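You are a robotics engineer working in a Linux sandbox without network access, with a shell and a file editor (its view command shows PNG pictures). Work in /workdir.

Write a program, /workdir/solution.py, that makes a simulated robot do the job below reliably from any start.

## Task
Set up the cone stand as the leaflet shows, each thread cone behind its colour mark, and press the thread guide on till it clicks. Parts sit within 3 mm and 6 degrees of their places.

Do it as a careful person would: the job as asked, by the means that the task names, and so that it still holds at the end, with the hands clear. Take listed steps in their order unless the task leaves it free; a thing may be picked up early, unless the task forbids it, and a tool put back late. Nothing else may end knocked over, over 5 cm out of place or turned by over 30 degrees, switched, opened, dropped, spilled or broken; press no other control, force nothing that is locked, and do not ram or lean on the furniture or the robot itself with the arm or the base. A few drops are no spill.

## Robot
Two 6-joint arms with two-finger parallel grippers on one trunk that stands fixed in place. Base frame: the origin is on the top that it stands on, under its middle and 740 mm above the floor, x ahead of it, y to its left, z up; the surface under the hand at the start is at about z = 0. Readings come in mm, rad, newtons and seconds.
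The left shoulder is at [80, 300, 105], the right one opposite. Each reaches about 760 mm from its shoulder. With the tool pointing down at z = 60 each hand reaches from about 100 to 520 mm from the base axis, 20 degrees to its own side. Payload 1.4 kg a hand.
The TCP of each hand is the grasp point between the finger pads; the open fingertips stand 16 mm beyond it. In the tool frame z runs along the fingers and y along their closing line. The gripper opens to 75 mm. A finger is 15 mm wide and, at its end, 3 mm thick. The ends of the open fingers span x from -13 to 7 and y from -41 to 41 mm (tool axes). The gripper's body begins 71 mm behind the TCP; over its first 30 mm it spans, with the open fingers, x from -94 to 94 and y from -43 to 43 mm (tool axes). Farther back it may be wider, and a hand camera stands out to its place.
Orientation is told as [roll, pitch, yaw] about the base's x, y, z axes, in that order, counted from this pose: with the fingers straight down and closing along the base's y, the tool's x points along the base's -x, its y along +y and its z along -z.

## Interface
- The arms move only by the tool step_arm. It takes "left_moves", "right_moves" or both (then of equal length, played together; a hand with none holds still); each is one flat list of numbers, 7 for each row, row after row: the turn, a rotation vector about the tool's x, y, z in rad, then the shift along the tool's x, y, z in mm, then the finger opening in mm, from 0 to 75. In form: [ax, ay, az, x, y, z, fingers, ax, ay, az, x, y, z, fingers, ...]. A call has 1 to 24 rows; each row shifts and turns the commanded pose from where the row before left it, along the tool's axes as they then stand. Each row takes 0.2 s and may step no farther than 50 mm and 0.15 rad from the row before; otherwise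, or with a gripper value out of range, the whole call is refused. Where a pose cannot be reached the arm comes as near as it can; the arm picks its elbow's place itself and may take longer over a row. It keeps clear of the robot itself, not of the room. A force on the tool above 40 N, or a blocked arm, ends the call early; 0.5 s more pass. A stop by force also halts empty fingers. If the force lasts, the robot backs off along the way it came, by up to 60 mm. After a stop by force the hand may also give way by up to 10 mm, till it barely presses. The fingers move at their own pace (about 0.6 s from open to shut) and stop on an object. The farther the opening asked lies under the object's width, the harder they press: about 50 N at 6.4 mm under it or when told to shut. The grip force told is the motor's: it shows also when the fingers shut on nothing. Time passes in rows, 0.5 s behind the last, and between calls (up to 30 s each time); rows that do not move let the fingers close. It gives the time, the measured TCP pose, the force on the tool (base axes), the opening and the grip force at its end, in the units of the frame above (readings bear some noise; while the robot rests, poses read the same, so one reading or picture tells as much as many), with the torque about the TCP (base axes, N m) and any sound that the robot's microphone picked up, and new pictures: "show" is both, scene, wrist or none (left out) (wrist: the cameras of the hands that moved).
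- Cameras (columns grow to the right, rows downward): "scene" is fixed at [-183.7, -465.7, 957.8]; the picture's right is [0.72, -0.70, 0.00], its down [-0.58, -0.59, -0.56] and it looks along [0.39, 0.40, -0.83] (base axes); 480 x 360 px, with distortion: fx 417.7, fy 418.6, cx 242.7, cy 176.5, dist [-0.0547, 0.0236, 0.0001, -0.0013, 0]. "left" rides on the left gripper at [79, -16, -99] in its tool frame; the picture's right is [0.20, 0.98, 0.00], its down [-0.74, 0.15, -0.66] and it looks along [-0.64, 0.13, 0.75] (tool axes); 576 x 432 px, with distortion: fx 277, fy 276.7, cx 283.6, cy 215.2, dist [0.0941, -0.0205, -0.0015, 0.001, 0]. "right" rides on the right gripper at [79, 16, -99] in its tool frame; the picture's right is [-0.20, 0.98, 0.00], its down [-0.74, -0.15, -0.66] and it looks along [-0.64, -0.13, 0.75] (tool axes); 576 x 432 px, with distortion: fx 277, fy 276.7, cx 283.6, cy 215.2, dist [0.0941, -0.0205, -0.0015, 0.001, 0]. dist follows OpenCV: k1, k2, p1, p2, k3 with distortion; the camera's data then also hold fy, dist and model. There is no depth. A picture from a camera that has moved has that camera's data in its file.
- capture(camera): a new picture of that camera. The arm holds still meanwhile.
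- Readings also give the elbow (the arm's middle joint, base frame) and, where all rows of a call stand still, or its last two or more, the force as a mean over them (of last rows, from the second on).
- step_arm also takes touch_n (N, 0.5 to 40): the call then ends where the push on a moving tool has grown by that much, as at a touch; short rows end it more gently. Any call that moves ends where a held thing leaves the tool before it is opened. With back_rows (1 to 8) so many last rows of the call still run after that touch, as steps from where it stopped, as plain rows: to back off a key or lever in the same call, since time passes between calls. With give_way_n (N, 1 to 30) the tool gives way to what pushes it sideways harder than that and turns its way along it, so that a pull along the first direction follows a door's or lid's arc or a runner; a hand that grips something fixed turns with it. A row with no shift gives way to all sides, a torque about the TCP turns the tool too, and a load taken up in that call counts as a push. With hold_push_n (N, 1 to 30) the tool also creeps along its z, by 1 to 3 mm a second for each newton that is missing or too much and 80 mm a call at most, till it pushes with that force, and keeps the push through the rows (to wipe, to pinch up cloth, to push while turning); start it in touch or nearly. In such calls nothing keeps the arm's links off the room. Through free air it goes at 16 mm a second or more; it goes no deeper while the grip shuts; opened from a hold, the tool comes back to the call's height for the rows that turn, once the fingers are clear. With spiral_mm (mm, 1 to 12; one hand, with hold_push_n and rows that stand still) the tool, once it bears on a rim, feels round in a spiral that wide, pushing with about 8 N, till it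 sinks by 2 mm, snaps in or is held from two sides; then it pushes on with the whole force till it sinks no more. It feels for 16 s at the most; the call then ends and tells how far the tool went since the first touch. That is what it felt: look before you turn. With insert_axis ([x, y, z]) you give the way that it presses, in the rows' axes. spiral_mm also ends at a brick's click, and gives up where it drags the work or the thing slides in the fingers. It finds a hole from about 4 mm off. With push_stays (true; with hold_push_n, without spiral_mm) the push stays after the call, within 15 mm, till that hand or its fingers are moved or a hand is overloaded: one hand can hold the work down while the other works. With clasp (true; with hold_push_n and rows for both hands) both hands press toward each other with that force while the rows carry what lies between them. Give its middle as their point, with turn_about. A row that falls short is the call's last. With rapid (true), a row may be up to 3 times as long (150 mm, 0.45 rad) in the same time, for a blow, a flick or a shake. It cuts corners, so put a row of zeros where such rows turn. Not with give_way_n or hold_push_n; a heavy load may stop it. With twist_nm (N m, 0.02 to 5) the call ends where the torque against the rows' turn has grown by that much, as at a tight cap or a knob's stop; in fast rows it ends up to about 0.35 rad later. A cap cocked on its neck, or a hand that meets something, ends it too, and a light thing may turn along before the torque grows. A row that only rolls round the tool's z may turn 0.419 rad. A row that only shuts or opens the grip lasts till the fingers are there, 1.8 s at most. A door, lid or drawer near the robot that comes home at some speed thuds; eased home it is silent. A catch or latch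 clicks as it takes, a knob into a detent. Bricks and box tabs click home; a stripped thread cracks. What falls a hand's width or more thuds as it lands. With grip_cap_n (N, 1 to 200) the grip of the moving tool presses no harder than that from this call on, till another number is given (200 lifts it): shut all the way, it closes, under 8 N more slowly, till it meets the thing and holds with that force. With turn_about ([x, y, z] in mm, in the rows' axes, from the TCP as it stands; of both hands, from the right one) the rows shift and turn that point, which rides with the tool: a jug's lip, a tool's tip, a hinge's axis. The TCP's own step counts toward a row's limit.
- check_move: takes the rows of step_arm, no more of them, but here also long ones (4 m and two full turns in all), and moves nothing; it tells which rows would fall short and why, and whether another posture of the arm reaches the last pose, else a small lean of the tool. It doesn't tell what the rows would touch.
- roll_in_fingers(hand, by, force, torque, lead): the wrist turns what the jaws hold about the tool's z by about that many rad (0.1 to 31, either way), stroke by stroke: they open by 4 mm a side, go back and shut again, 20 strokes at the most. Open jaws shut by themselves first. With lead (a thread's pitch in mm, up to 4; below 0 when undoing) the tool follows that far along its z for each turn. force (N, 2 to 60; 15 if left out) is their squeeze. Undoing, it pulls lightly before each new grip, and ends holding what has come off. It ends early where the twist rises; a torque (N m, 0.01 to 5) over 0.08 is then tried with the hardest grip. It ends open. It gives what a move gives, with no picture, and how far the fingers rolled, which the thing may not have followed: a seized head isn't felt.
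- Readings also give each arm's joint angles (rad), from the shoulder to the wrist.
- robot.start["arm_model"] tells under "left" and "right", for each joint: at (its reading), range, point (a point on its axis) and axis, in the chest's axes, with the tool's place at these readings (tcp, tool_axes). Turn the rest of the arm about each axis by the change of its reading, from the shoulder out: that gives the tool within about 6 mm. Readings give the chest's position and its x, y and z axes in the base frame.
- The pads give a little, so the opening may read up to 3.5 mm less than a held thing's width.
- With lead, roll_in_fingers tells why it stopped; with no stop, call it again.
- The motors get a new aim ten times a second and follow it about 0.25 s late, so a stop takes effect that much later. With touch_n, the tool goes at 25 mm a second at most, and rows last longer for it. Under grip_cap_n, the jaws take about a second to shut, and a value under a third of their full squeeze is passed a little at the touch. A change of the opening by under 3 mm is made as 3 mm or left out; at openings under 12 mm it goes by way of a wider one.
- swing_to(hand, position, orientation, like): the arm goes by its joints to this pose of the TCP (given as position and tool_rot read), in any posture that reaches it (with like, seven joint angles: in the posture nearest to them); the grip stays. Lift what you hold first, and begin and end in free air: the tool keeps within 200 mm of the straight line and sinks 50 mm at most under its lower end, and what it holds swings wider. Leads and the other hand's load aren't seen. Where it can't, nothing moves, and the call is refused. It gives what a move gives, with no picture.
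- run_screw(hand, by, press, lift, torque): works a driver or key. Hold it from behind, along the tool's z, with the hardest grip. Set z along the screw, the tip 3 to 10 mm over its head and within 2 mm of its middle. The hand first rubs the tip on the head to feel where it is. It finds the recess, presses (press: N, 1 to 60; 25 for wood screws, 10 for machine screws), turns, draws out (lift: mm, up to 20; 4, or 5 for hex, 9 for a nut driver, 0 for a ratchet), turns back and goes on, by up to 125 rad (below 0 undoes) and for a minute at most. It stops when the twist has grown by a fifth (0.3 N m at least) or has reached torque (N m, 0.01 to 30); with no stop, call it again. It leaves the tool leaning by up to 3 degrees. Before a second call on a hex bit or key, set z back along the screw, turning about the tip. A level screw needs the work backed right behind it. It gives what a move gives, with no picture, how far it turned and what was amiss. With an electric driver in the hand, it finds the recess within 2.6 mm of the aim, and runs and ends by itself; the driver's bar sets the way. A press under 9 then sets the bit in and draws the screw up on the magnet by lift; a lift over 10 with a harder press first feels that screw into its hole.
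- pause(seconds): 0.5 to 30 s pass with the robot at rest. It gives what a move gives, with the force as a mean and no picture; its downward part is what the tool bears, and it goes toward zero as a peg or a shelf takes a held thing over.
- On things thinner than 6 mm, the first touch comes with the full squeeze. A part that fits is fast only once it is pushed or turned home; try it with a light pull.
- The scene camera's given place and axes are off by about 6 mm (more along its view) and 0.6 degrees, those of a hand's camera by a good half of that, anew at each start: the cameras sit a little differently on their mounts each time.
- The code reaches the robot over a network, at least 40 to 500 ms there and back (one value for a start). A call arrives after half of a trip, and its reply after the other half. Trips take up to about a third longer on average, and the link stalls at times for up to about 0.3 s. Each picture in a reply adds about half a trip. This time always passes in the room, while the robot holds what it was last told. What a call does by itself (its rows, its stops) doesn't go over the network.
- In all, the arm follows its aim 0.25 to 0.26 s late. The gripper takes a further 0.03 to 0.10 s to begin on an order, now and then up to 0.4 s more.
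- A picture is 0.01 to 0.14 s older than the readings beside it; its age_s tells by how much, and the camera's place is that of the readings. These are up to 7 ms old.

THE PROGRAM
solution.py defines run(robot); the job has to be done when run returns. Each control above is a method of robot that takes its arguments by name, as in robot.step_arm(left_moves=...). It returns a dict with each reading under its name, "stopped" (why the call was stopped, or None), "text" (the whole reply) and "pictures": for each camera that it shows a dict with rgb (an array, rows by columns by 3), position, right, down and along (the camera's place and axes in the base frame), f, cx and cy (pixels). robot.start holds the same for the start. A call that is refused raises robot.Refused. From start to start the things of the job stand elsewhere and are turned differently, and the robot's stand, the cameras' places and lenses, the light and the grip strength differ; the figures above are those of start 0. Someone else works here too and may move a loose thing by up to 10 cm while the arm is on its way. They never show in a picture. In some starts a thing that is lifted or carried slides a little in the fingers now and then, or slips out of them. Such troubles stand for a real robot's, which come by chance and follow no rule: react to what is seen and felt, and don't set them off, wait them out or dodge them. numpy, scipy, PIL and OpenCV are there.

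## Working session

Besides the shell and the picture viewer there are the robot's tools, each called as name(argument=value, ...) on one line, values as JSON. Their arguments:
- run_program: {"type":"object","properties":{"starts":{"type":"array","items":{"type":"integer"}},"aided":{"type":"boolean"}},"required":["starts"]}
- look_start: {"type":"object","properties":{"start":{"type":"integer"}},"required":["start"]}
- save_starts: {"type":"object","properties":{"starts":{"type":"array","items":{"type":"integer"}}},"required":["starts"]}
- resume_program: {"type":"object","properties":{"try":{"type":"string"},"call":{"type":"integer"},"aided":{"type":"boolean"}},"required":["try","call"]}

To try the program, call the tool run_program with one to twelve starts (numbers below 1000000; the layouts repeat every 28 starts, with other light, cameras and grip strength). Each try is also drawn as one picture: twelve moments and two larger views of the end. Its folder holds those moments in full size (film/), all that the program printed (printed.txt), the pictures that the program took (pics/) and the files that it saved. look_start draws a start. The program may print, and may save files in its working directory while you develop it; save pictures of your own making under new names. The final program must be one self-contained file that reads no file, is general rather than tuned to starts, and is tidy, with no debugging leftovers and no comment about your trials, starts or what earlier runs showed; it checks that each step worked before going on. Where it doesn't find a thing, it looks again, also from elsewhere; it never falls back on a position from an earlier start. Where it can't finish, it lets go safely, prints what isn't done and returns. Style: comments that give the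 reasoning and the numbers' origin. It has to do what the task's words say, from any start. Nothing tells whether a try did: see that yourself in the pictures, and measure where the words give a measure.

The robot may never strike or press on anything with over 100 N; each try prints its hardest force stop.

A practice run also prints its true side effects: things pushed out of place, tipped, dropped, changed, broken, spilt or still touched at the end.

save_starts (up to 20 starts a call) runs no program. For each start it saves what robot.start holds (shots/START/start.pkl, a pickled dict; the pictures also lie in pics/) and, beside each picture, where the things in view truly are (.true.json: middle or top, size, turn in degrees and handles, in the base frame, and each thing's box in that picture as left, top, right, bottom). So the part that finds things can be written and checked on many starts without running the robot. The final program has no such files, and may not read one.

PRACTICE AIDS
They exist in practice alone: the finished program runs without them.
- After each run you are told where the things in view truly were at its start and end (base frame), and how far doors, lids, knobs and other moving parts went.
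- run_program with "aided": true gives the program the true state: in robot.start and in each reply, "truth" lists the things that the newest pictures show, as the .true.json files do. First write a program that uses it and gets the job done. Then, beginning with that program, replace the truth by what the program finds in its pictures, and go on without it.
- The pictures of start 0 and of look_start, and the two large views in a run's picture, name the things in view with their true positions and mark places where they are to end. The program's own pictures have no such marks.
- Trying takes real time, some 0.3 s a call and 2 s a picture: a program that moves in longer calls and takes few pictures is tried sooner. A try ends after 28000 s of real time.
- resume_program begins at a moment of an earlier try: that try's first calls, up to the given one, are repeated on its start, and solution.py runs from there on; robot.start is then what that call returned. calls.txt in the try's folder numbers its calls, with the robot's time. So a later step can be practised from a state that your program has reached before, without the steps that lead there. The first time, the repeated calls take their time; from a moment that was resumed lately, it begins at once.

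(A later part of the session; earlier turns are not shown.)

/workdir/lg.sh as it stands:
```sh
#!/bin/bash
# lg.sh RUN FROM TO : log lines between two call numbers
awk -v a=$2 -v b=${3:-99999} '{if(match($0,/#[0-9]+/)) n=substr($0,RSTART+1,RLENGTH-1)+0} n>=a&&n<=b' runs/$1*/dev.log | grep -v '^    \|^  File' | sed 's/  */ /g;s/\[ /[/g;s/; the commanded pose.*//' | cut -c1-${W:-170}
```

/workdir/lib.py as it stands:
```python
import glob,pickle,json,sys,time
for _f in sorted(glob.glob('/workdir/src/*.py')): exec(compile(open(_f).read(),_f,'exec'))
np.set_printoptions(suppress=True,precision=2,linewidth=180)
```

run_program(starts=[120,126,128,129,130,131,132,133,135,136,138,139])

```text
start 120: the program ran to its end; ended at 1308 s after 628 calls; force stops 0; side effects: none; picture: runs/025_start120/film.png
truly, at the start (base frame, mm): cone stand base middle [281.0, -93.0, 42.0], turned -77.0 degrees; flat mast middle [404.0, 158.0, 106.0], turned -93.0 degrees; felt pad middle [260.0, 318.0, 19.0], turned -93.0 degrees; cone holder middle [352.0, 225.0, 29.0], turned 131.0 degrees; yellow thread cone middle [378.0, -356.0, 61.0], turned -80.0 degrees; felt pad middle [256.0, 242.0, 19.0], turned -93.0 degrees; cone holder middle [364.0, 166.0, 29.0], turned -99.0 degrees; green thread cone middle [301.0, -468.0, 61.0], turned -80.0 degrees; felt pad middle [252.0, 166.0, 19.0], turned -93.0 degrees; cone holder middle [453.0, 348.0, 26.0], turned 105.0 degrees; red thread cone middle [395.0, -450.0, 61.0], turned -80.0 degrees; felt pad middle [336.0, 314.0, 19.0], turned -93.0 degrees; cone holder middle [440.0, 262.0, 29.0], turned -30.0 degrees; blue thread cone middle [283.0, -373.0, 61.0], turned -80.0 degrees; thread guide middle [437.0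, -103.0, 22.0], turned -108.0 degrees; pad and holder board middle [332.0, 238.0, 17.0], turned -93.0 degrees
truly, at the end (base frame, mm): cone stand base middle [281.0, -93.0, 42.0], turned -77.0 degrees; flat mast middle [281.0, -93.0, 110.0], turned -77.0 degrees; felt pad middle [269.0, -40.0, 16.0], turned -137.0 degrees; yellow thread cone middle [253.0, 36.0, 73.0], turned -8.0 degrees; felt pad middle [294.0, -145.0, 16.0], turned -108.0 degrees; green thread cone middle [268.0, -39.0, 73.0], turned 12.0 degrees; felt pad middle [312.0, -222.0, 16.0], turned -138.0 degrees; red thread cone middle [295.0, -145.0, 73.0], turned -32.0 degrees; felt pad middle [251.0, 36.0, 16.0], turned -135.0 degrees; blue thread cone middle [313.0, -222.0, 73.0], turned -42.0 degrees; thread guide middle [281.0, -93.0, 204.0], turned -77.0 degrees; thread cone board middle [339.0, -412.0, 12.0], turned -80.0 degrees; folded teal t-shirt middle [306.0, 676.0, 30.0], turned -89.0 degrees; pad and holder board middle [331.0, 239.0, 17.0], turned -93.0 degrees; folded teal t-shirt middle [312.0, 681.0, 10.0], turned -91.0 degrees
Done.

start 126: the program ran to its end; ended at 1309 s after 580 calls; force stops 0; side effects: none; picture: runs/025_start126/film.png
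truly, at the start (base frame, mm): cone stand base middle [304.0, -148.0, 42.0], turned -84.0 degrees; flat mast middle [416.0, 111.0, 106.0], turned -85.0 degrees; felt pad middle [252.0, 250.0, 19.0], turned -85.0 degrees; cone holder middle [334.0, 180.0, 29.0], turned -85.0 degrees; yellow thread cone middle [383.0, -474.0, 61.0], turned -106.0 degrees; felt pad middle [259.0, 174.0, 19.0], turned -85.0 degrees; cone holder middle [364.0, 119.0, 29.0], turned -41.0 degrees; green thread cone middle [265.0, -541.0, 61.0], turned -106.0 degrees; felt pad middle [265.0, 98.0, 19.0], turned -85.0 degrees; cone holder middle [404.0, 263.0, 29.0], turned -85.0 degrees; red thread cone middle [358.0, -567.0, 61.0], turned -106.0 degrees; felt pad middle [328.0, 256.0, 19.0], turned -85.0 degrees; cone holder middle [456.0, 187.0, 27.0], turned 5.0 degrees; blue thread cone middle [291.0, -449.0, 61.0], turned -106.0 degrees; thread guide middle [430.0, -102.0, 22.0], turned -90.0 degrees; pad and holder board middle [334.0, 180.0, 17.0], turned -85.0 degrees
truly, at the end (base frame, mm): cone stand base middle [304.0, -148.0, 42.0], turned -84.0 degrees; flat mast middle [303.0, -148.0, 110.0], turned -84.0 degrees; felt pad middle [317.0, -279.0, 16.0], turned -158.0 degrees; yellow thread cone middle [291.0, -16.0, 73.0], turned -27.0 degrees; green thread cone middle [299.0, -93.0, 73.0], turned -23.0 degrees; red thread cone middle [310.0, -202.0, 73.0], turned -37.0 degrees; blue thread cone middle [319.0, -279.0, 73.0], turned -61.0 degrees; thread guide middle [304.0, -148.0, 204.0], turned -84.0 degrees; thread cone board middle [324.0, -508.0, 12.0], turned -106.0 degrees; folded teal t-shirt middle [306.0, 626.0, 30.0], turned -89.0 degrees; folded teal t-shirt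 middle [312.0, 631.0, 10.0], turned -91.0 degrees; pad and holder board middle [333.0, 180.0, 17.0], turned -85.0 degrees
Done.

start 128: the program ran to its end; ended at 1640 s after 667 calls; force stops 0; side effects: none; picture: runs/025_start128/film.png
truly, at the start (base frame, mm): cone stand base middle [255.0, -173.0, 42.0], turned -86.0 degrees; flat mast middle [375.0, 99.0, 106.0], turned -90.0 degrees; felt pad middle [223.0, 251.0, 19.0], turned -90.0 degrees; cone holder middle [309.0, 67.0, 29.0], turned -44.0 degrees; yellow thread cone middle [332.0, -457.0, 61.0], turned -84.0 degrees; felt pad middle [223.0, 175.0, 19.0], turned -90.0 degrees; cone holder middle [387.0, 281.0, 29.0], turned -98.0 degrees; green thread cone middle [247.0, -562.0, 61.0], turned -84.0 degrees; felt pad middle [223.0, 99.0, 19.0], turned -90.0 degrees; cone holder middle [396.0, 171.0, 29.0], turned 175.0 degrees; red thread cone middle [342.0, -552.0, 61.0], turned -84.0 degrees; felt pad middle [299.0, 251.0, 19.0], turned -90.0 degrees; cone holder middle [386.0, 50.0, 26.0], turned 70.0 degrees; blue thread cone middle [237.0, -467.0, 61.0], turned -84.0 degrees; thread guide middle [378.0, -201.0, 22.0], turned -105.0 degrees; guide rest middle [378.0, -201.0, 14.0], turned -105.0 degrees
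truly, at the end (base frame, mm): cone stand base middle [255.0, -173.0, 42.0], turned -86.0 degrees; flat mast middle [254.0, -173.0, 110.0], turned -86.0 degrees; felt pad middle [251.0, -119.0, 16.0], turned -177.0 degrees; yellow thread cone middle [248.0, -42.0, 73.0], turned 0.0 degrees; felt pad middle [258.0, -227.0, 16.0], turned -116.0 degrees; green thread cone middle [252.0, -120.0, 73.0], turned 20.0 degrees; felt pad middle [263.0, -304.0, 16.0], turned -162.0 degrees; red thread cone middle [259.0, -228.0, 73.0], turned 136.0 degrees; felt pad middle [246.0, -41.0, 16.0], turned -134.0 degrees; blue thread cone middle [264.0, -304.0, 73.0], turned -50.0 degrees; thread guide middle [254.0, -173.0, 204.0], turned -87.0 degrees; thread cone board middle [290.0, -509.0, 12.0], turned -84.0 degrees; folded teal t-shirt middle [256.0, 626.0, 30.0], turned -89.0 degrees; folded teal t-shirt middle [262.0, 631.0, 10.0], turned -91.0 degrees; pad and holder board middle [299.0, 175.0, 17.0], turned -90.0 degrees; guide rest middle [376.0, -202.0, 14.0], turned -104.0 degrees
Done.

start 129: the program ran to its end; ended at 1421 s after 620 calls; force stops 0; side effects: none; picture: runs/025_start129/film.png
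truly, at the start (base frame, mm): cone stand base middle [239.0, -170.0, 42.0], turned -85.0 degrees; flat mast middle [375.0, 99.0, 106.0], turned -90.0 degrees; felt pad middle [223.0, 251.0, 19.0], turned -90.0 degrees; cone holder middle [299.0, 175.0, 29.0], turned -90.0 degrees; yellow thread cone middle [372.0, -452.0, 61.0], turned -102.0 degrees; felt pad middle [223.0, 175.0, 19.0], turned -90.0 degrees; cone holder middle [292.0, 69.0, 29.0], turned 166.0 degrees; green thread cone middle [257.0, -525.0, 61.0], turned -102.0 degrees; felt pad middle [223.0, 99.0, 19.0], turned -90.0 degrees; cone holder middle [421.0, 243.0, 26.0], turned -125.0 degrees; felt pad middle [299.0, 251.0, 19.0], turned -90.0 degrees; cone holder middle [400.0, 187.0, 29.0], turned 175.0 degrees; blue thread cone middle [278.0, -431.0, 61.0], turned -102.0 degrees; thread guide middle [353.0, -116.0, 22.0], turned 100.0 degrees; pad and holder board middle [299.0, 175.0, 17.0], turned -90.0 degrees; cone stand leaflet middle [553.0, -176.0, 133.0], turned -91.0 degrees
truly, at the end (base frame, mm): cone stand base middle [239.0, -170.0, 42.0], turned -85.0 degrees; flat mast middle [239.0, -170.0, 110.0], turned -85.0 degrees; felt pad middle [234.0, -116.0, 16.0], turned -175.0 degrees; yellow thread cone middle [228.0, -37.0, 73.0], turned -21.0 degrees; felt pad middle [244.0, -224.0, 16.0], turned -114.0 degrees; green thread cone middle [235.0, -116.0, 73.0], turned -12.0 degrees; felt pad middle [251.0, -301.0, 16.0], turned -161.0 degrees; red thread cone middle [245.0, -223.0, 73.0], turned -57.0 degrees; felt pad middle [228.0, -39.0, 16.0], turned -161.0 degrees; blue thread cone middle [252.0, -302.0, 73.0], turned -85.0 degrees; thread guide middle [239.0, -170.0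, 204.0], turned 95.0 degrees; thread cone board middle [314.0, -488.0, 12.0], turned -102.0 degrees; folded teal t-shirt middle [256.0, 626.0, 30.0], turned -89.0 degrees; pad and holder board middle [297.0, 176.0, 17.0], turned -90.0 degrees; guide rest middle [370.0, -122.0, 14.0], turned -84.0 degrees
Done.

start 130: the program ran to its end; ended at 1358 s after 579 calls; force stops 0; side effects: cone blue is still touched; picture: runs/025_start130/film.png
truly, at the start (base frame, mm): cone stand base middle [261.0, -104.0, 42.0], turned -89.0 degrees; flat mast middle [375.0, 149.0, 106.0], turned -90.0 degrees; felt pad middle [223.0, 301.0, 19.0], turned -90.0 degrees; cone holder middle [318.0, 173.0, 29.0], turned -168.0 degrees; yellow thread cone middle [375.0, -400.0, 61.0], turned -85.0 degrees; felt pad middle [223.0, 225.0, 19.0], turned -90.0 degrees; green thread cone middle [287.0, -504.0, 61.0], turned -85.0 degrees; cone holder middle [375.0, 301.0, 29.0], turned -90.0 degrees; red thread cone middle [383.0, -495.0, 61.0], turned -85.0 degrees; felt pad middle [299.0, 301.0, 19.0], turned -90.0 degrees; cone holder middle [423.0, 201.0, 26.0], turned 84.0 degrees; blue thread cone middle [276.0, -410.0, 61.0], turned -87.0 degrees; thread guide middle [372.0, -53.0, 22.0], turned -78.0 degrees; thread cone board middle [331.0, -452.0, 12.0], turned -85.0 degrees; pad and holder board middle [299.0, 225.0, 17.0], turned -90.0 degrees; guide rest middle [372.0, -53.0, 14.0], turned -78.0 degrees
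truly, at the end (base frame, mm): cone stand base middle [190.0, -110.0, 42.0], turned -93.0 degrees; flat mast middle [374.0, 150.0, 106.0], turned -90.0 degrees; yellow thread cone middle [198.0, 23.0, 73.0], turned 4.0 degrees; cone holder middle [184.0, -242.0, 41.0], turned -176.0 degrees; green thread cone middle [193.0, -55.0, 73.0], turned 11.0 degrees; felt pad middle [184.0, -242.0, 16.0], turned -79.0 degrees; red thread cone middle [188.0, -164.0, 73.0], turned -4.0 degrees; blue thread cone middle [181.0, -246.0, 163.0], turned -41.0 degrees; thread guide middle [372.0, -53.0, 22.0], turned -78.0 degrees; thread cone board middle [331.0, -452.0, 12.0], turned -85.0 degrees; guide rest middle [372.0, -53.0, 14.0], turned -78.0 degrees; cone stand leaflet middle [543.0, -101.0, 133.0], turned -89.0 degrees

start 131: the program ran to its end; ended at 1404 s after 634 calls; force stops 0; side effects: none; picture: runs/025_start131/film.png
truly, at the start (base frame, mm): cone stand base middle [297.0, -166.0, 42.0], turned -84.0 degrees; flat mast middle [425.0, 99.0, 106.0], turned -90.0 degrees; felt pad middle [273.0, 251.0, 19.0], turned -90.0 degrees; cone holder middle [389.0, 46.0, 25.0], turned -28.0 degrees; yellow thread cone middle [376.0, -443.0, 61.0], turned -103.0 degrees; felt pad middle [273.0, 175.0, 19.0], turned -90.0 degrees; cone holder middle [361.0, 116.0, 29.0], turned 135.0 degrees; green thread cone middle [261.0, -515.0, 61.0], turned -103.0 degrees; felt pad middle [273.0, 99.0, 19.0], turned -90.0 degrees; cone holder middle [437.0, 303.0, 25.0], turned -169.0 degrees; red thread cone middle [355.0, -537.0, 61.0], turned -103.0 degrees; felt pad middle [349.0, 251.0, 19.0], turned -90.0 degrees; cone holder middle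 [444.0, 195.0, 29.0], turned -34.0 degrees; blue thread cone middle [283.0, -422.0, 61.0], turned -103.0 degrees; thread guide middle [434.0, -176.0, 22.0], turned -92.0 degrees; pad and holder board middle [349.0, 175.0, 17.0], turned -90.0 degrees
truly, at the end (base frame, mm): cone stand base middle [296.0, -167.0, 42.0], turned -85.0 degrees; flat mast middle [296.0, -167.0, 110.0], turned -85.0 degrees; yellow thread cone middle [283.0, -35.0, 73.0], turned -37.0 degrees; green thread cone middle [292.0, -112.0, 73.0], turned -29.0 degrees; red thread cone middle [302.0, -221.0, 73.0], turned -47.0 degrees; felt pad middle [284.0, -35.0, 16.0], turned -144.0 degrees; blue thread cone middle [309.0, -297.0, 73.0], turned -67.0 degrees; thread guide middle [296.0, -167.0, 204.0], turned -85.0 degrees; thread cone board middle [319.0, -479.0, 12.0], turned -103.0 degrees; folded teal t-shirt middle [306.0, 626.0, 30.0], turned -89.0 degrees; folded teal t-shirt middle [312.0, 631.0, 10.0], turned -91.0 degrees; pad and holder board middle [348.0, 176.0, 17.0], turned -90.0 degrees; guide rest middle [431.0, -177.0, 14.0], turned -92.0 degrees
Done.

start 132: the program ran to its end; ended at 1256 s after 583 calls; force stops 0; side effects: none; picture: runs/025_start132/film.png
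truly, at the start (base frame, mm): cone stand base middle [292.0, -86.0, 42.0], turned -91.0 degrees; flat mast middle [425.0, 149.0, 106.0], turned -90.0 degrees; felt pad middle [273.0, 301.0, 19.0], turned -90.0 degrees; cone holder middle [349.0, 225.0, 29.0], turned -90.0 degrees; yellow thread cone middle [382.0, -365.0, 61.0], turned -80.0 degrees; felt pad middle [273.0, 225.0, 19.0], turned -90.0 degrees; cone holder middle [409.0, 94.0, 25.0], turned 11.0 degrees; green thread cone middle [304.0, -477.0, 61.0], turned -80.0 degrees; felt pad middle [273.0, 149.0, 19.0], turned -90.0 degrees; cone holder middle [363.0, 166.0, 29.0], turned -70.0 degrees; red thread cone middle [399.0, -460.0, 61.0], turned -80.0 degrees; felt pad middle [349.0, 301.0, 19.0], turned -90.0 degrees; cone holder middle [425.0, 225.0, 29.0], turned -90.0 degrees; blue thread cone middle [287.0, -382.0, 61.0], turned -80.0 degrees; thread guide middle [393.0, -132.0, 22.0], turned -87.0 degrees; pad and holder board middle [349.0, 225.0, 17.0], turned -90.0 degrees
truly, at the end (base frame, mm): cone stand base middle [292.0, -86.0, 42.0], turned -91.0 degrees; flat mast middle [292.0, -86.0, 110.0], turned -91.0 degrees; felt pad middle [293.0, -32.0, 16.0], turned -121.0 degrees; yellow thread cone middle [295.0, 48.0, 73.0], turned -5.0 degrees; felt pad middle [291.0, -140.0, 16.0], turned -135.0 degrees; green thread cone middle [294.0, -32.0, 73.0], turned -3.0 degrees; felt pad middle [290.0, -218.0, 16.0], turned -136.0 degrees; red thread cone middle [293.0, -139.0, 73.0], turned -29.0 degrees; felt pad middle [294.0, 46.0, 16.0], turned -134.0 degrees; blue thread cone middle [292.0, -218.0, 73.0], turned -50.0 degrees; thread guide middle [292.0, -86.0, 204.0], turned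 -91.0 degrees; thread cone board middle [343.0, -421.0, 12.0], turned -80.0 degrees; folded teal t-shirt middle [306.0, 676.0, 30.0], turned -89.0 degrees; pad and holder board middle [349.0, 226.0, 17.0], turned -90.0 degrees; guide rest middle [391.0, -132.0, 14.0], turned -87.0 degrees
Done.

start 133: the program ran to its end; ended at 1599 s after 670 calls; force stops 0; side effects: none; picture: runs/025_start133/film.png
truly, at the start (base frame, mm): cone stand base middle [303.0, -155.0, 42.0], turned -85.0 degrees; flat mast middle [425.0, 99.0, 106.0], turned -90.0 degrees; felt pad middle [273.0, 251.0, 19.0], turned -90.0 degrees; cone holder middle [370.0, 167.0, 29.0], turned -23.0 degrees; yellow thread cone middle [386.0, -422.0, 61.0], turned -95.0 degrees; felt pad middle [273.0, 175.0, 19.0], turned -90.0 degrees; cone holder middle [340.0, 49.0, 26.0], turned -99.0 degrees; felt pad middle [273.0, 99.0, 19.0], turned -90.0 degrees; cone holder middle [446.0, 268.0, 29.0], turned -57.0 degrees; red thread cone middle [378.0, -518.0, 61.0], turned -95.0 degrees; felt pad middle [349.0, 251.0, 19.0], turned -90.0 degrees; cone holder middle [444.0, 189.0, 29.0], turned -27.0 degrees; blue thread cone middle [290.0, -414.0, 61.0], turned -95.0 degrees; thread guide middle [423.0, -116.0, 22.0], turned -88.0 degrees; pad and holder board middle [349.0, 175.0, 17.0], turned -90.0 degrees; thread cone board middle [334.0, -466.0, 12.0], turned -95.0 degrees
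truly, at the end (base frame, mm): cone stand base middle [303.0, -155.0, 42.0], turned -85.0 degrees; flat mast middle [303.0, -156.0, 110.0], turned -85.0 degrees; felt pad middle [315.0, -287.0, 16.0], turned -159.0 degrees; yellow thread cone middle [293.0, -23.0, 73.0], turned -31.0 degrees; felt pad middle [308.0, -209.0, 16.0], turned -129.0 degrees; green thread cone middle [299.0, -101.0, 73.0], turned -10.0 degrees; felt pad middle [298.0, -101.0, 16.0], turned -101.0 degrees; red thread cone middle [310.0, -210.0, 73.0], turned -44.0 degrees; felt pad middle [291.0, -24.0, 16.0], turned -146.0 degrees; blue thread cone middle [316.0, -286.0, 73.0], turned -63.0 degrees; thread guide middle [303.0, -156.0, 204.0], turned -85.0 degrees; thread cone board middle [334.0, -466.0, 12.0], turned -95.0 degrees; folded teal t-shirt middle [306.0, 626.0, 30.0], turned -89.0 degrees; folded teal t-shirt middle [312.0, 631.0, 10.0], turned -91.0 degrees; pad and holder board middle [346.0, 177.0, 17.0], turned -91.0 degrees
Done.

start 135: the program ran to its end; ended at 1324 s after 610 calls; force stops 0; side effects: none; picture: runs/025_start135/film.png
truly, at the start (base frame, mm): cone stand base middle [238.0, -191.0, 42.0], turned -82.0 degrees; flat mast middle [375.0, 49.0, 106.0], turned -90.0 degrees; felt pad middle [223.0, 201.0, 19.0], turned -90.0 degrees; cone holder middle [322.0, 119.0, 29.0], turned -159.0 degrees; yellow thread cone middle [318.0, -473.0, 61.0], turned -64.0 degrees; felt pad middle [223.0, 125.0, 19.0], turned -90.0 degrees; cone holder middle [393.0, -4.0, 25.0], turned -128.0 degrees; green thread cone middle [274.0, -601.0, 61.0], turned -64.0 degrees; felt pad middle [223.0, 49.0, 19.0], turned -90.0 degrees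; cone holder middle [406.0, 214.0, 29.0], turned 7.0 degrees; felt pad middle [299.0, 201.0, 19.0], turned -90.0 degrees; cone holder middle [378.0, 94.0, 29.0], turned 96.0 degrees; blue thread cone middle [232.0, -515.0, 61.0], turned -64.0 degrees; thread guide middle [380.0, -228.0, 22.0], turned -93.0 degrees; guide rest middle [380.0, -228.0, 14.0], turned -93.0 degrees; cone stand leaflet middle [538.0, -260.0, 133.0], turned -90.0 degrees
truly, at the end (base frame, mm): cone stand base middle [238.0, -191.0, 42.0], turned -82.0 degrees; flat mast middle [239.0, -191.0, 110.0], turned -82.0 degrees; felt pad middle [230.0, -138.0, 16.0], turned -112.0 degrees; yellow thread cone middle [221.0, -60.0, 73.0], turned 29.0 degrees; felt pad middle [246.0, -245.0, 16.0], turned -97.0 degrees; green thread cone middle [231.0, -136.0, 73.0], turned 22.0 degrees; felt pad middle [258.0, -322.0, 16.0], turned 174.0 degrees; red thread cone middle [248.0, -245.0, 73.0], turned -15.0 degrees; felt pad middle [219.0, -60.0, 16.0], turned -129.0 degrees; blue thread cone middle [259.0, -322.0, 73.0], turned -27.0 degrees; thread guide middle [238.0, -191.0, 204.0], turned -82.0 degrees; thread cone board middle [296.0, -537.0, 12.0], turned -64.0 degrees; guide rest middle [378.0, -229.0, 14.0], turned -93.0 degrees; pad and holder board middle [299.0, 125.0, 17.0], turned -90.0 degrees; cone stand leaflet middle [538.0, -260.0, 133.0], turned -90.0 degrees
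Done.

start 136: the program ran to its end; ended at 1283 s after 612 calls; force stops 0; side effects: none; picture: runs/025_start136/film.png
truly, at the start (base frame, mm): cone stand base middle [284.0, -100.0, 42.0], turned -90.0 degrees; flat mast middle [420.0, 161.0, 106.0], turned -87.0 degrees; felt pad middle [261.0, 306.0, 19.0], turned -87.0 degrees; cone holder middle [340.0, 234.0, 29.0], turned -87.0 degrees; yellow thread cone middle [414.0, -383.0, 61.0], turned -101.0 degrees; felt pad middle [265.0, 230.0, 19.0], turned -87.0 degrees; cone holder middle [369.0, 106.0, 25.0], turned -44.0 degrees; green thread cone middle [302.0, -459.0, 61.0], turned -101.0 degrees; felt pad middle [268.0, 154.0, 19.0], turned -87.0 degrees; cone holder middle [413.0, 313.0, 29.0], turned -87.0 degrees; red thread cone middle [396.0, -477.0, 61.0], turned -101.0 degrees; felt pad middle [337.0, 310.0, 19.0], turned -87.0 degrees; cone holder middle [435.0, 206.0, 29.0], turned -164.0 degrees; blue thread cone middle [320.0, -365.0, 61.0], turned -101.0 degrees; thread guide middle [412.0, -155.0, 22.0], turned -91.0 degrees; pad and holder board middle [340.0, 234.0, 17.0], turned -87.0 degrees
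truly, at the end (base frame, mm): cone stand base middle [282.0, -98.0, 42.0], turned -90.0 degrees; flat mast middle [282.0, -99.0, 110.0], turned -90.0 degrees; felt pad middle [281.0, -231.0, 16.0], turned -168.0 degrees; yellow thread cone middle [284.0, 35.0, 73.0], turned -24.0 degrees; felt pad middle [282.0, -153.0, 16.0], turned -90.0 degrees; green thread cone middle [284.0, -45.0, 73.0], turned -18.0 degrees; felt pad middle [282.0, -45.0, 16.0], turned -105.0 degrees; red thread cone middle [282.0, -152.0, 73.0], turned -49.0 degrees; felt pad middle [283.0, 34.0, 16.0], turned -136.0 degrees; blue thread cone middle [282.0, -230.0, 73.0], turned -79.0 degrees; thread guide middle [282.0, -99.0, 204.0], turned -92.0 degrees; thread cone board middle [358.0, -421.0, 12.0], turned -101.0 degrees; folded teal t-shirt middle [306.0, 676.0, 30.0], turned -89.0 degrees; pad and holder board middle [341.0, 234.0, 17.0], turned -87.0 degrees; folded teal t-shirt middle [312.0, 681.0, 10.0], turned -91.0 degrees; guide rest middle [409.0, -156.0, 14.0], turned -91.0 degrees
Done.

start 138: the program ran to its end; ended at 1366 s after 631 calls; force stops 0; side effects: none; picture: runs/025_start138/film.png
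truly, at the start (base frame, mm): cone stand base middle [287.0, -163.0, 42.0], turned -86.0 degrees; flat mast middle [427.0, 88.0, 106.0], turned -94.0 degrees; felt pad middle [286.0, 250.0, 19.0], turned -94.0 degrees; cone holder middle [345.0, 132.0, 29.0], turned 141.0 degrees; yellow thread cone middle [436.0, -470.0, 61.0], turned -92.0 degrees; felt pad middle [280.0, 174.0, 19.0], turned -94.0 degrees; cone holder middle [335.0, 62.0, 29.0], turned 170.0 degrees; green thread cone middle [337.0, -563.0, 61.0], turned -92.0 degrees; felt pad middle [275.0, 98.0, 19.0], turned -94.0 degrees; cone holder middle [437.0, 240.0, 29.0], turned -94.0 degrees; red thread cone middle [433.0, -566.0, 61.0], turned -92.0 degrees; felt pad middle [361.0, 245.0, 19.0], turned -94.0 degrees; cone holder middle [432.0, 164.0, 29.0], turned -94.0 degrees; blue thread cone middle [340.0, -467.0, 61.0], turned -92.0 degrees; thread guide middle [435.0, -114.0, 22.0], turned -96.0 degrees; thread cone board middle [386.0, -516.0, 12.0], turned -92.0 degrees
truly, at the end (base frame, mm): cone stand base middle [287.0, -163.0, 42.0], turned -86.0 degrees; flat mast middle [286.0, -163.0, 110.0], turned -86.0 degrees; felt pad middle [283.0, -109.0, 16.0], turned -131.0 degrees; yellow thread cone middle [278.0, -31.0, 73.0], turned -15.0 degrees; felt pad middle [290.0, -217.0, 16.0], turned -80.0 degrees; green thread cone middle [282.0, -108.0, 73.0], turned -10.0 degrees; felt pad middle [295.0, -295.0, 16.0], turned -146.0 degrees; red thread cone middle [291.0, -217.0, 73.0], turned -40.0 degrees; felt pad middle [278.0, -31.0, 16.0], turned -146.0 degrees; blue thread cone middle [297.0, -295.0, 73.0], turned -62.0 degrees; thread guide middle [286.0, -163.0, 204.0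], turned -86.0 degrees; folded teal t-shirt middle [306.0, 626.0, 30.0], turned -89.0 degrees; thread cone board middle [386.0, -516.0, 12.0], turned -92.0 degrees; folded teal t-shirt middle [312.0, 631.0, 10.0], turned -91.0 degrees; pad and holder board middle [355.0, 168.0, 17.0], turned -94.0 degrees
Done.

start 139: the program ran to its end; ended at 1425 s after 591 calls; force stops 0; side effects: none; picture: runs/025_start139/film.png
truly, at the start (base frame, mm): cone stand base middle [281.0, -136.0, 42.0], turned -95.0 degrees; flat mast middle [425.0, 99.0, 106.0], turned -90.0 degrees; felt pad middle [273.0, 251.0, 19.0], turned -90.0 degrees; cone holder middle [419.0, 274.0, 29.0], turned -128.0 degrees; yellow thread cone middle [431.0, -435.0, 61.0], turned -91.0 degrees; felt pad middle [273.0, 175.0, 19.0], turned -90.0 degrees; cone holder middle [345.0, 75.0, 29.0], turned -174.0 degrees; green thread cone middle [334.0, -529.0, 61.0], turned -91.0 degrees; felt pad middle [273.0, 99.0, 19.0], turned -90.0 degrees; cone holder middle [422.0, 46.0, 25.0], turned -92.0 degrees; red thread cone middle [430.0, -531.0, 61.0], turned -91.0 degrees; felt pad middle [349.0, 251.0, 19.0], turned -90.0 degrees; cone holder middle [419.0, 210.0, 29.0], turned -24.0 degrees; blue thread cone middle [335.0, -433.0, 61.0], turned -91.0 degrees; thread guide middle [422.0, -191.0, 22.0], turned -99.0 degrees; pad and holder board middle [349.0, 175.0, 17.0], turned -90.0 degrees
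truly, at the end (base frame, mm): cone stand base middle [281.0, -136.0, 42.0], turned -95.0 degrees; flat mast middle [281.0, -137.0, 110.0], turned -95.0 degrees; felt pad middle [271.0, -268.0, 16.0], turned -109.0 degrees; yellow thread cone middle [294.0, -6.0, 73.0], turned -14.0 degrees; felt pad middle [276.0, -190.0, 16.0], turned -122.0 degrees; green thread cone middle [287.0, -83.0, 73.0], turned -12.0 degrees; red thread cone middle [278.0, -190.0, 73.0], turned -29.0 degrees; blue thread cone middle [272.0, -269.0, 73.0], turned -57.0 degrees; thread guide middle [281.0, -137.0, 204.0], turned -96.0 degrees; folded teal t-shirt middle [306.0, 626.0, 30.0], turned -89.0 degrees; thread cone board middle [382.0, -482.0, 12.0], turned -91.0 degrees; folded teal t-shirt middle [312.0, 631.0, 10.0], turned -91.0 degrees; pad and holder board middle [348.0, 175.0, 17.0], turned -90.0 degrees; guide rest middle [420.0, -192.0, 14.0], turned -99.0 degrees
Done.
```

```bash
cd /workdir && for s in 120 126 128 129 130 131 132 133 135 136 138 139; do echo "== $s"; grep '^!!\|^real\|limit\|GONE\|NOT\|Error\|NO ROUTE\|thud\|watcher False' runs/025_start$s/dev.log | cut -c1-150; done
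```

```text
== 120
!! #114 Setback: the left arm stopped in row 2 (left hand): the held thing left the tool; the commanded pose is now the measured one
  NOT ENTERED
!! #572 Setback: the thread guide is far off its line
!! #628 Done.
real 1963 s cpu 143 s calls 628
== 126
!! #580 Done.
real 1958 s cpu 131 s calls 580
== 128
!! #432 Setback: the right arm stopped in row 12 (right hand): the held thing left the tool; the commanded pose is now the measured one
!! #667 Done.
real 2233 s cpu 143 s calls 667
== 129
!! #187 Setback: the felt pad is not where it was
!! #620 Done.
real 2013 s cpu 132 s calls 620
== 130
!! #80 Setback: the base is not where it was
  GONE base [ 256. -112.    0.] base [ 254.7 -115.7    0.2] y-85.5 l0.1 s0.03 n12
  watcher False 1.0s
  watcher False 0.7s
!! #494 Setback: the base is not where it was
  watcher False 0.7s
!! #505 Setback: the base is not where it was
!! #514 Setback: no clear way for the left hand
  watcher False 0.6s
!! #521 Setback: the base is not where it was
  watcher False 0.8s
!! #531 Setback: the base is not where it was
  watcher False 0.6s
!! #541 Setback: the base is not where it was
!! #550 Setback: no clear way for the left hand
  watcher False 0.6s
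!! #555 Setback: the base is not where it was
  watcher False 0.6s
!! #567 Setback: the base is not where it was
  watcher False 0.6s
!! #579 Setback: the base is not where it was
limit reached
real 1993 s cpu 154 s calls 579
== 131
  NOT ENTERED
!! #310 Setback: the cone holder is not where it was
  GONE cone holder [437. 302.   5.] cone holder [433.8 309.9   3.6] y-0.7 l12.1 s0.12 n10
!! #634 Done.
real 2039 s cpu 144 s calls 634
== 132
!! #583 Done.
real 1894 s cpu 135 s calls 583
== 133
!! #152 Setback: the left arm stopped in row 3 (left hand): the held thing left the tool; the commanded pose is now the measured one
!! #154 Setback: the left arm stopped in row 1 (left hand): the held thing left the tool; the commanded pose is now the measured one
!! #293 Setback: the cone holder is not where it was
  GONE cone holder [358. 171.   6.] cone holder [346.1 173.9   4.7] y0.2 l9.5 s0.07 n7
!! #583 Setback: the mast sticks on its way down
!! #670 Done.
real 2216 s cpu 145 s calls 670
== 135
!! #610 Done.
real 1916 s cpu 140 s calls 610
== 136
!! #95 Setback: the felt pad is not where it was
!! #612 Done.
real 1923 s cpu 149 s calls 612
== 138
!! #115 Setback: the right arm stopped in row 3 (right hand): the held thing left the tool; the commanded pose is now the measured one
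  #120 r 24r [347.6 -40.1 191. ] F [0.0, -0.4, -0.3] w 48.7 0.0  stopped in row 21 (right hand): the held thing left the tool; the commanded pose is n
!! #120 Setback: the right arm stopped in row 21 (right hand): the held thing left the tool; the commanded pose is now the measured one
!! #631 Done.
real 1988 s cpu 144 s calls 631
== 139
!! #591 Done.
real 2001 s cpu 143 s calls 591
```

```bash
cd /workdir && W=190 ./lg.sh 025_start130 470 530
```

```text
 appr #473 short 0.0 miss [0.4 0.1 0.1] [0.2 -0. -0.2] F [-0.1, 0.0, -0.1]
 sink #475 11.2 of 18.1 F [-0.2, -1.8, 10.1]
 set down #477 [320. -241. 81.]
 see #478 v1 cone d[0.1 -1.8 1.4] 1.0deg s0.98 n102 at [320.9 -241.5 0.3] 
== #478 1118s blue thread cone [321. -242. 0.] -> [132. 0. 20.] left cost 4.6 tilt 48 0.3s
 see #485 v1 cone d[0.7 2. 0. ] 1.3deg s0.96 n75 at [321.6 -239.6 0.3] 
 appr #489 short 0.0 miss [-0.4 -1.1 -0.4] [-0.2 0.1 0.1] F [-1.5, 2.5, -0.7]
 grip #490 44.2 22.6
 see #492 v1 cone d[-0.3 0.7 -0.3] 0.2deg s0.64 n56 at [319.2 -234.2 32.9] 
 watcher False 0.7s
 see #494 v1 base d[0. 0. 0.] 0.0deg s0.00 n0 | cone d[0. -0.3 -0.4] 0.7deg s0.72 n58 rel [130.6 -0.4 105.6] [-0.4 -0.5] FAIL
!! #494 Setback: the base is not where it was
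 see #497 v1 cone d[0. -0.3 -0.4] 0.6deg s0.70 n57 at [173.4 -245.9 106.3] 
stock #501 2 views 0s missing []
 watcher False 0.7s
 see #505 v1 base d[0. 0. 0.] 0.0deg s0.00 n0 | cone d[0.1 -0.2 0. ] 0.3deg s0.67 n59 rel [133. 1. 107.9] [-0.3 -0.1] FAIL
!! #505 Setback: the base is not where it was
 see #509 v1 cone d[0.1 -0.1 -0.1] 0.3deg s0.66 n58 at [174.4 -244.5 108.6] 
stock #513 2 views 0s missing []
 way left none 0.0s
!! #514 Setback: no clear way for the left hand
 see #518 v1 cone d[1.8 -2.5 -1.4] 3.1deg s0.66 n58 at [175.9 -247.3 107.4] 
 watcher False 0.6s
 see #521 v1 base d[0. 0. 0.] 0.0deg s0.00 n0 | cone d[-0.3 2.6 1.5] 2.4deg s0.78 n59 rel [129.5 -0.5 110.6] [2.6 0.1] FAIL
!! #521 Setback: the base is not where it was
 see #524 v1 cone d[-0.3 2.5 1.5] 2.2deg s0.78 n59 at [173.3 -240.8 111.4] 
stock #528 2 views 0s missing []
 watcher False 0.8s
```

View /workdir/runs/025_start130/film.png

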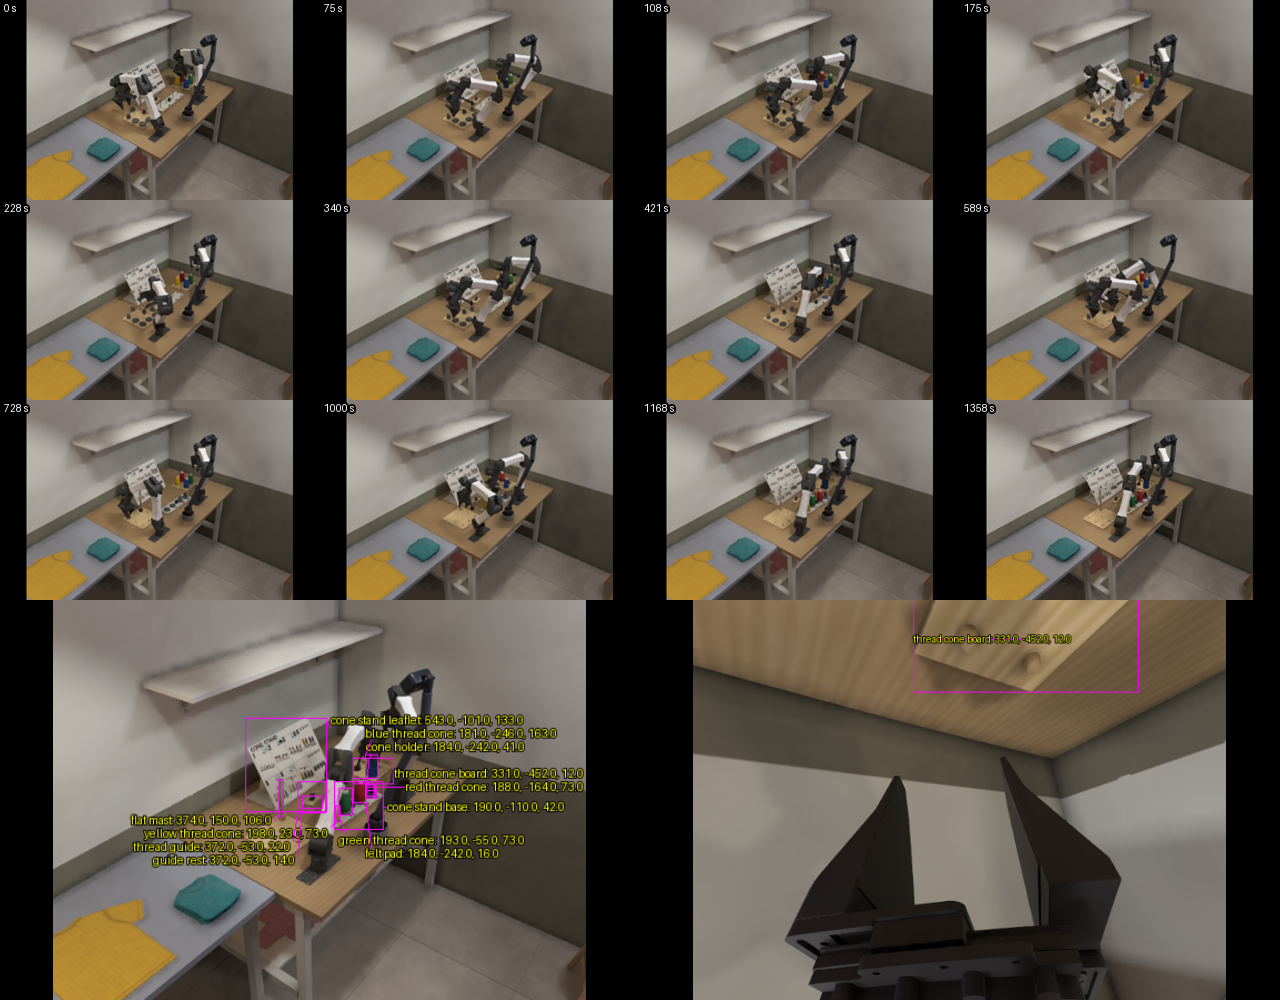

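```bash
cd /workdir && cat fake.py && ls runs/025_start130/snap runs/025_start130/meas | head -80 | tr '\n' ' ' && cat ml.py && grep '^==' runs/025_start130/dev.log | cut -c1-140
```

```text
# runs the job's logic on a perfect robot, from a snapshot
exec(open("/workdir/lib.py").read())
exec(open('/workdir/devtail.py').read())
_LOG[0]=sys.stdout;_CFG.update(dir='/workdir/v/ov',nodump=1)
class Fake(Replayer):
    def __init__(s): s.n=0;s.start=None;s.rows=0
    def step_arm(s,**k):
        s.n+=1;r=dict(stopped=None,clock=s.rows*.2)
        for a in s.job.arms:
            p,w=a.reading,a.width
            for row in np.reshape(k.get(a.side+'_moves',[]),(-1,7)): p=nudged(p,row[:6]);w=row[6];s.rows+=1
            if 'grip_cap_n' in k and a.side+'_moves' in k: w=s.want
            elif a.load: w=a.width
            r.update({a.side+'_position':where(p),a.side+'_tool_rot':Rotation.from_matrix((p@inverse(DOWNWARD))[:3,:3]).as_euler('xyz'),a.side+'_opening':w,a.side+'_gripper_force':20.*bool(a.load),a.side+'_force':[0,0,0]})
        return r
def fakejob(f):
    R=_R[0]=Fake();job=R.job=restore(R,f);job.eyes.picture=lambda arm:job.scene.update();job.eyes.fills=lambda *a:True
    job.eyes.measure=lambda v,t,*a:(job.scene.update(),setattr(t,'place',shifted(t.place,max(0,-np.vstack(t.solids())[:,2].min())*UP)),t)[2];job.eyes.search=lambda *a,**k:None
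    return job
_pick=Job.pick
def pick(self,arm,thing,grip,tool): _R[0].want=thing.kind.shut or grip.width;_pick(self,arm,thing,grip,tool)
Job.pick=pick
Arm.press=lambda self,done:setattr(self,'heard','snap')
_L=L
def L(*a):
    if not ' '.join(map(str,a[:2])).startswith(('  appr','  sink','  grip','  watcher True')): _L(*a)
if __name__=='__main__' and sys.argv[0]=='fake.py':
  for run in sys.argv[1:]:
    f=min(glob.glob('/workdir/runs/%s*/snap/*.pkl'%run),key=lambda f:int(f.split('/')[-1][:-4]));job=fakejob(f);L(run)
    for k in range(4):
        try: job.work();job.leave();break
        except Trouble as t: L('!!',t)
    L(job.report())
runs/025_start130/meas: 066.pkl 074.pkl 080.pkl 083.pkl 095.pkl 099.pkl 104.pkl 109.pkl 116.pkl 123.pkl 126.pkl 129.pkl 133.pkl 138.pkl 142.pkl 150.pkl 156.pkl 160.pkl 165.pkl 171.pkl 177.pkl 184.pkl 190.pkl 195.pkl 200.pkl 206.pkl 212.pkl 220.pkl 227.pkl 232.pkl 239.pkl 249.pkl 257.pkl 262.pkl 269.pkl 276.pkl 286.pkl 293.pkl 299.pkl 303.pkl 310.pkl 320.pkl 327.pkl 333.pkl 337.pkl 344.pkl 354.pkl 361.pkl 368.pkl 372.pkl 377.pkl 382.pkl 389.pkl 396.pkl 403.pkl 406.pkl 415.pkl 420.pkl 427.pkl 434.pkl 441.pkl 445.pkl 450.pkl 455.pkl 462.pkl 469.pkl 478.pkl 485.pkl 492.pkl 494.pkl 497.pkl 505.pkl 509.pkl 518.pkl 521.pkl 524.pkl 531.pkl 534.pkl 541.pkl # loads saved measure calls
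exec(open("/workdir/lib.py").read())
exec(open('/workdir/devtail.py').read())
_LOG[0]=sys.stdout;_CFG.update(nodump=1,dir='/workdir/v/ov')
_RP={}
def load(f):
    run=f.split('/meas')[0]
    if run not in _RP: _RP[run]=Replayer(run)
    R=_R[0]=_RP[run];d=pickle.load(open(f,'rb'));R.n=d['n'];job=restore(R,f);views=[]
    for x in d['views']:
        v=View.__new__(View);v.__dict__.update(x);v.free=cv2.imdecode(x['free'],0);v.arm=job.arms[x['side']=='right']
        v.rgb=cv2.GaussianBlur(cv2.imread(R.file[x['n'],x['side']])[...,::-1].astype(np.float32),(0,0),.6);views.append(v)
    return job,views,[job.scene.things[k] for k in d['asked']]
def cases(pattern,test):
    for f in sorted(glob.glob('/workdir/runs/%s*/meas/*.pkl'%pattern)):
        d=pickle.load(open(f,'rb'))
        if test([d['things'][k][0] for k in d['asked']],d): yield f
def tag(f): return f.split('start')[1].replace('/meas/',':')[:-4]
== #59 236s felt pad [224. 143.  14.] -> [132.   0.  12.] right cost 0.8 tilt 17  0.1s
== #109 370s felt pad [229. 219.  12.] -> [54.  0. 12.] left cost 1.1 tilt 23  0.1s
== #138 434s felt pad [230. 296.  11.] -> [-54.   0.  12.] left cost 1.1 tilt 18  0.1s
== #171 495s felt pad [307. 295.  12.] -> [-132.    0.   12.] left cost 1.2 tilt 18  0.1s
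== #206 562s cone holder [293. 102.   6.] -> [132.   0.  20.] right cost 0.2 tilt 31  0.1s
== #243 640s cone holder [322. 165.   6.] -> [54.  0. 20.] left cost 1.2 tilt 33  0.2s
== #281 708s cone holder [383. 290.   7.] -> [-54.   0.  20.] left cost 0.0 tilt 19  0.1s
== #314 771s cone holder [421. 190.   6.] -> [-132.    0.   20.] left cost 0.0 tilt 9  0.1s
== #348 841s yellow thread cone [ 358. -413.    8.] -> [-132.    0.   20.] right cost 0.0 tilt 18  0.1s
== #382 913s green thread cone [ 268. -513.    8.] -> [-54.   0.  20.] right cost 0.0 tilt 18  0.1s
== #420 992s red thread cone [ 363. -509.    8.] -> [54.  0. 20.] right cost 0.1 tilt 25  0.1s
== #455 1066s blue thread cone [ 259. -419.    8.] -> [132.   0.  20.] right cost 7.6 tilt 10 RELAY [ 320. -240.   82.] 0.4s
== #478 1118s blue thread cone [ 321. -242.    0.] -> [132.   0.  20.] left cost 4.6 tilt 48  0.3s
```

```bash
cd /workdir && cat devhooks.py
```

```text
def _cal(r,t,self,view,landmark,seen):
    if _CFG.get('cal') or self.cuts: L('cal #%d %s'%(_R[0].n,view.arm.side[0]),brief(seen),'-> cost %.0f'%self.cost,self.cuts or '',where(landmark.place).round(1),'%.1fs'%t)
    self.n=getattr(self,'n',0)+1;_CFG['calinfo']='%d sightings cost %.0f'%(self.n,self.cost)
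after(Calibration,'add',_cal)
after(Eyes,'sight',lambda r,t,self,view,kind,*a:None if r or kind.round else L('no sight #%d'%_R[0].n,kind.name,'%.1fs'%t))
after(Scene,'way',lambda r,t,self,arm,goal:L('  way',arm.side,'none' if r is None else len(r),'%.1fs'%t) if r is None or t>4 else None)
after(Eyes,'survey',lambda r,t,self:L('survey #%d'%_R[0].n,_CFG['calinfo'],'mounts',*['%.2f'%a.mount_support for a in self.scene.arms],*[a.errors[:6]/DEG for a in self.scene.arms]))
def _stock(r,t,self,views,*a):
    L('stock #%d %d views %.0fs missing'%(_R[0].n,len(views),t),[k.name for k in r])
    L('   ','; '.join('%s %s l%.0f'%(t.kind.name.replace('thread ','').replace('cone h','h').replace('felt ',''),apply(t.place,t.kind.middle).round().astype(int),lean_of(t.place)/DEG)+(' s%.2f'%t.support if t.support else '') for t in self.scene.things if t.seat is None))
after(Eyes,'take_stock',_stock)
after(Eyes,'confirm',lambda r,t,self,views,thing:None if r else L('  GONE',thing.kind.name,where(thing.place).round(),brief(_LAST[0][1][0])))
_measure=Eyes.measure;_LAST=[None]
def measure(self,views,thing,with_stand=False):
    self.scene.update();before=[t.place for t in [self.scene.stand]*with_stand+[thing]];tag='';_LAST[0]=None;_LAST[1:]=[]
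    try: r=_measure(self,views,thing,with_stand);_LAST[0]=r.made;return r
    except Trouble: tag=' FAIL';raise
    finally:
        vs,out,others=_LAST[0];out=[out[0]]*with_stand+[out[-1]];tag+=' SLIPFIT'*(len(_LAST)>2)
        L('  see #%d v%d'%(_R[0].n,len(views)),' | '.join('%s d%s %.1fdeg s%.2f n%d'%(t.kind.name.split()[-1],(where(t.place)-where(b)).round(1),norm(step_between(b,t.place)[:3])/DEG,t.support,t.count) for t,b in zip(out,before)),
          'rel %s %s'%((lambda d:(where(d).round(1),(d[:2,2]/DEG).round(1)))(inverse(out[0].place)@out[1].place)) if len(out)==2 else 'at %s'%where(out[0].place).round(1),tag)
        if _CFG.get('draw'): show(out[-1])
Eyes.measure=measure
_fit2=fit
def fit(views,things,others=(),*a,**k):
    out=_fit2(views,things,others,*a,**k);_LAST[0]=out[0].made;_LAST[1:]=_LAST[1:3]+[1];return out
after(Job,'set_down',lambda r,t,self,arm,tool:L('  set down #%d'%_R[0].n,where(tool).round()))
def _tilt(tool): return np.degrees(np.arccos(-tool[2,2]))
after(Job,'choose',lambda r,t,self,things:None if not things else L('  NO ROUTE',[x.kind.name for x in things][:3]) if r is None else L('== #%d %.0fs'%(_R[0].n,max(a.reply['clock'] for a in self.arms)),r[0].kind.name,where(r[0].place).round(),'->',where(r[1].offset),r[2].arm.side,'cost %.1f'%r[2].cost,'tilt %.0f'%_tilt(r[2].take),'' if r[2].last else 'RELAY %s'%where(r[2].give).round(),'%.1fs'%t))
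after(Arm,'approach',lambda r,t,self,goal,*a:L('  appr #%d short %.1f'%(_R[0].n,r),'miss',(where(self.tool)-where(goal)).round(1),(step_between(goal,self.tool)[:3]/DEG).round(1),'F',self.reply[self.side+'_force']))
after(Arm,'sink',lambda r,t,self,depth,*a,**k:L('  sink #%d %.1f of %.1f'%(_R[0].n,r,depth),'F',self.reply[self.side+'_force']))
after(Arm,'fingers',lambda r,t,self,o,**k:L('  grip #%d'%_R[0].n,self.width,self.reply[self.side+'_gripper_force']) if k else None)
after(Job,'post_watcher',lambda r,t,self,*a:L('  watcher',r,'%.1fs'%t))
after(Job,'enter',lambda r,t,self,*a:None if r else L('  NOT ENTERED'))
after(Eyes,'fills',lambda r,t,self,views,thing:None if r else L('  NOT FILLED',thing.kind.name))
after(Arm,'press',lambda r,t,self,*a:L('  press #%d'%_R[0].n,self.heard))
def print(*a,**k):
    import builtins
    if 'file' in k: return builtins.print(*a,**k)
    if _LOG[0]: L('!! #%d'%_R[0].n,*a)
    if a[0]!='Setback:' and not isinstance(_R[0],Replayer): builtins.print(*a)
def _kinds(job): return {k.name:k for k in [PAD,HOLDER,MAST,GUIDE,TRAY,CONE_TRAY,REST,LEAFLET,*CONES.values(),base(job.colours)]}
def snapshot(job):
    sc=job.scene
    d=dict(start={k:v for k,v in _CFG['start'].items() if k!='pictures'},colours=job.colours,walls=sc.walls,setbacks=sc.setbacks,floor=sc.floor,things=[(t.kind.name,t.place,t.seat) for t in sc.things],
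      arms=[dict({k:getattr(a,k) for k in('errors','mount','given_mount','mount_support','opening','reading','width','reply')},load=sc.things.index(a.load) if a.load else None,grip=a.grip and a.grip.__dict__) for a in job.arms])
    for a in d['arms']: a['reply']={k:v for k,v in a['reply'].items() if k!='pictures'}
    _os.makedirs('snap',exist_ok=True);_pk.dump(d,open('snap/%d.pkl'%_R[0].n,'wb'))
def restore(robot,path):
    d=_pk.load(open(path,'rb'));_CFG['start']=d['start'];real=robot.start;mm=Eyes.measure_mount;Eyes.measure_mount=lambda *a:None
    robot.start=dict(d['start'],pictures={s:dict(position=(0,0,0),right=X,down=Y,along=UP) for s in('left','right')});job=Job(robot);robot.start=real;Eyes.measure_mount=mm
    sc=job.scene;job.colours=d['colours'];sc.walls=d['walls'];sc.floor=d['floor'];sc.setbacks=d.get('setbacks',[]);K=_kinds(job)
    for n,p,s in d['things']: t=Thing(K[n],p);t.seat=s;sc.things.append(t)
    sc.stand=[t for t in sc.things if t.kind.name=='base'][0]
    for a,x in zip(job.arms,d['arms']):
        a.__dict__.update(x);a.load=None if x['load'] is None else sc.things[x['load']]
        if x['grip']: a.grip=Grip.__new__(Grip);a.grip.__dict__.update(x['grip'])
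    return job
_advance=Job.advance
class Enough(BaseException): pass
def advance(self):
    if not isinstance(_R[0],Replayer): snapshot(self)
    _CFG['count']=_CFG.get('count',0)+1
    if _CFG['count']>_CFG.get('limit',999): raise Enough
    _advance(self)
Job.advance=advance
_regain=Job.regain
def regain(self):
    if _CFG.pop('fresh',0): return
    _CFG['troubles']=_CFG.get('troubles',0)+1
    if _CFG['troubles']>_CFG.get('most',6): raise Enough
    _regain(self)
Job.regain=regain
_press=Job.press_guide
def press_guide(self):
    if not isinstance(_R[0],Replayer): snapshot(self)
    _press(self)
Job.press_guide=press_guide
def devrun(robot):
    global Job
    _CFG['start']=robot.start;J=Job
    try:
        if _CFG.get('resume'):
            import glob as _g
            run_,n=_CFG['resume'];job=restore(robot,_g.glob('/workdir/runs/%s*/snap/%d.pkl'%(run_,n))[0]);robot.n=n
            _CFG['fresh']=1;exec(_CFG.get('code',''),dict(globals(),job=job,robot=robot));Job=lambda r:job
        _run(robot)
    except Enough: L('limit reached')
    finally: Job=J
def dump_measure(self,views,things):
    sc=self.scene;sc.update();_os.makedirs(_CFG.get('mdir','meas'),exist_ok=True)
    d=dict(n=_R[0].n,colours=_CFG['job'].colours,views=[dict({k:v for k,v in v.__dict__.items() if k not in('arm','rgb','free')},side=v.arm.side,free=cv2.imencode('.png',v.free)[1]) for v in views],
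      things=[(t.kind.name,t.place,t.seat) for t in sc.things],asked=[sc.things.index(t) for t in things],setbacks=[],
      arms=[dict({k:getattr(a,k) for k in('errors','mount','given_mount','mount_support','opening','reading','width')},reply={},load=sc.things.index(a.load) if a.load else None,grip=a.grip and a.grip.__dict__) for a in sc.arms],walls=sc.walls,floor=sc.floor,start={k:v for k,v in _CFG['start'].items() if k!='pictures'})
    _pk.dump(d,open('%s/%03d.pkl'%(_CFG.get('mdir','meas'),_R[0].n),'wb'))
_m2=Eyes.measure
def measure2(self,views,thing,with_stand=False):
    if not _CFG.get('nodump'): dump_measure(self,views,[self.scene.stand]*with_stand+[thing])
    return _m2(self,views,thing,with_stand)
Eyes.measure=measure2
after(Eyes,'picture',lambda r,t,*a:setattr(r,'n',_R[0].n))
after(Job,'__init__',lambda r,t,self,robot:_CFG.update(job=self))
```

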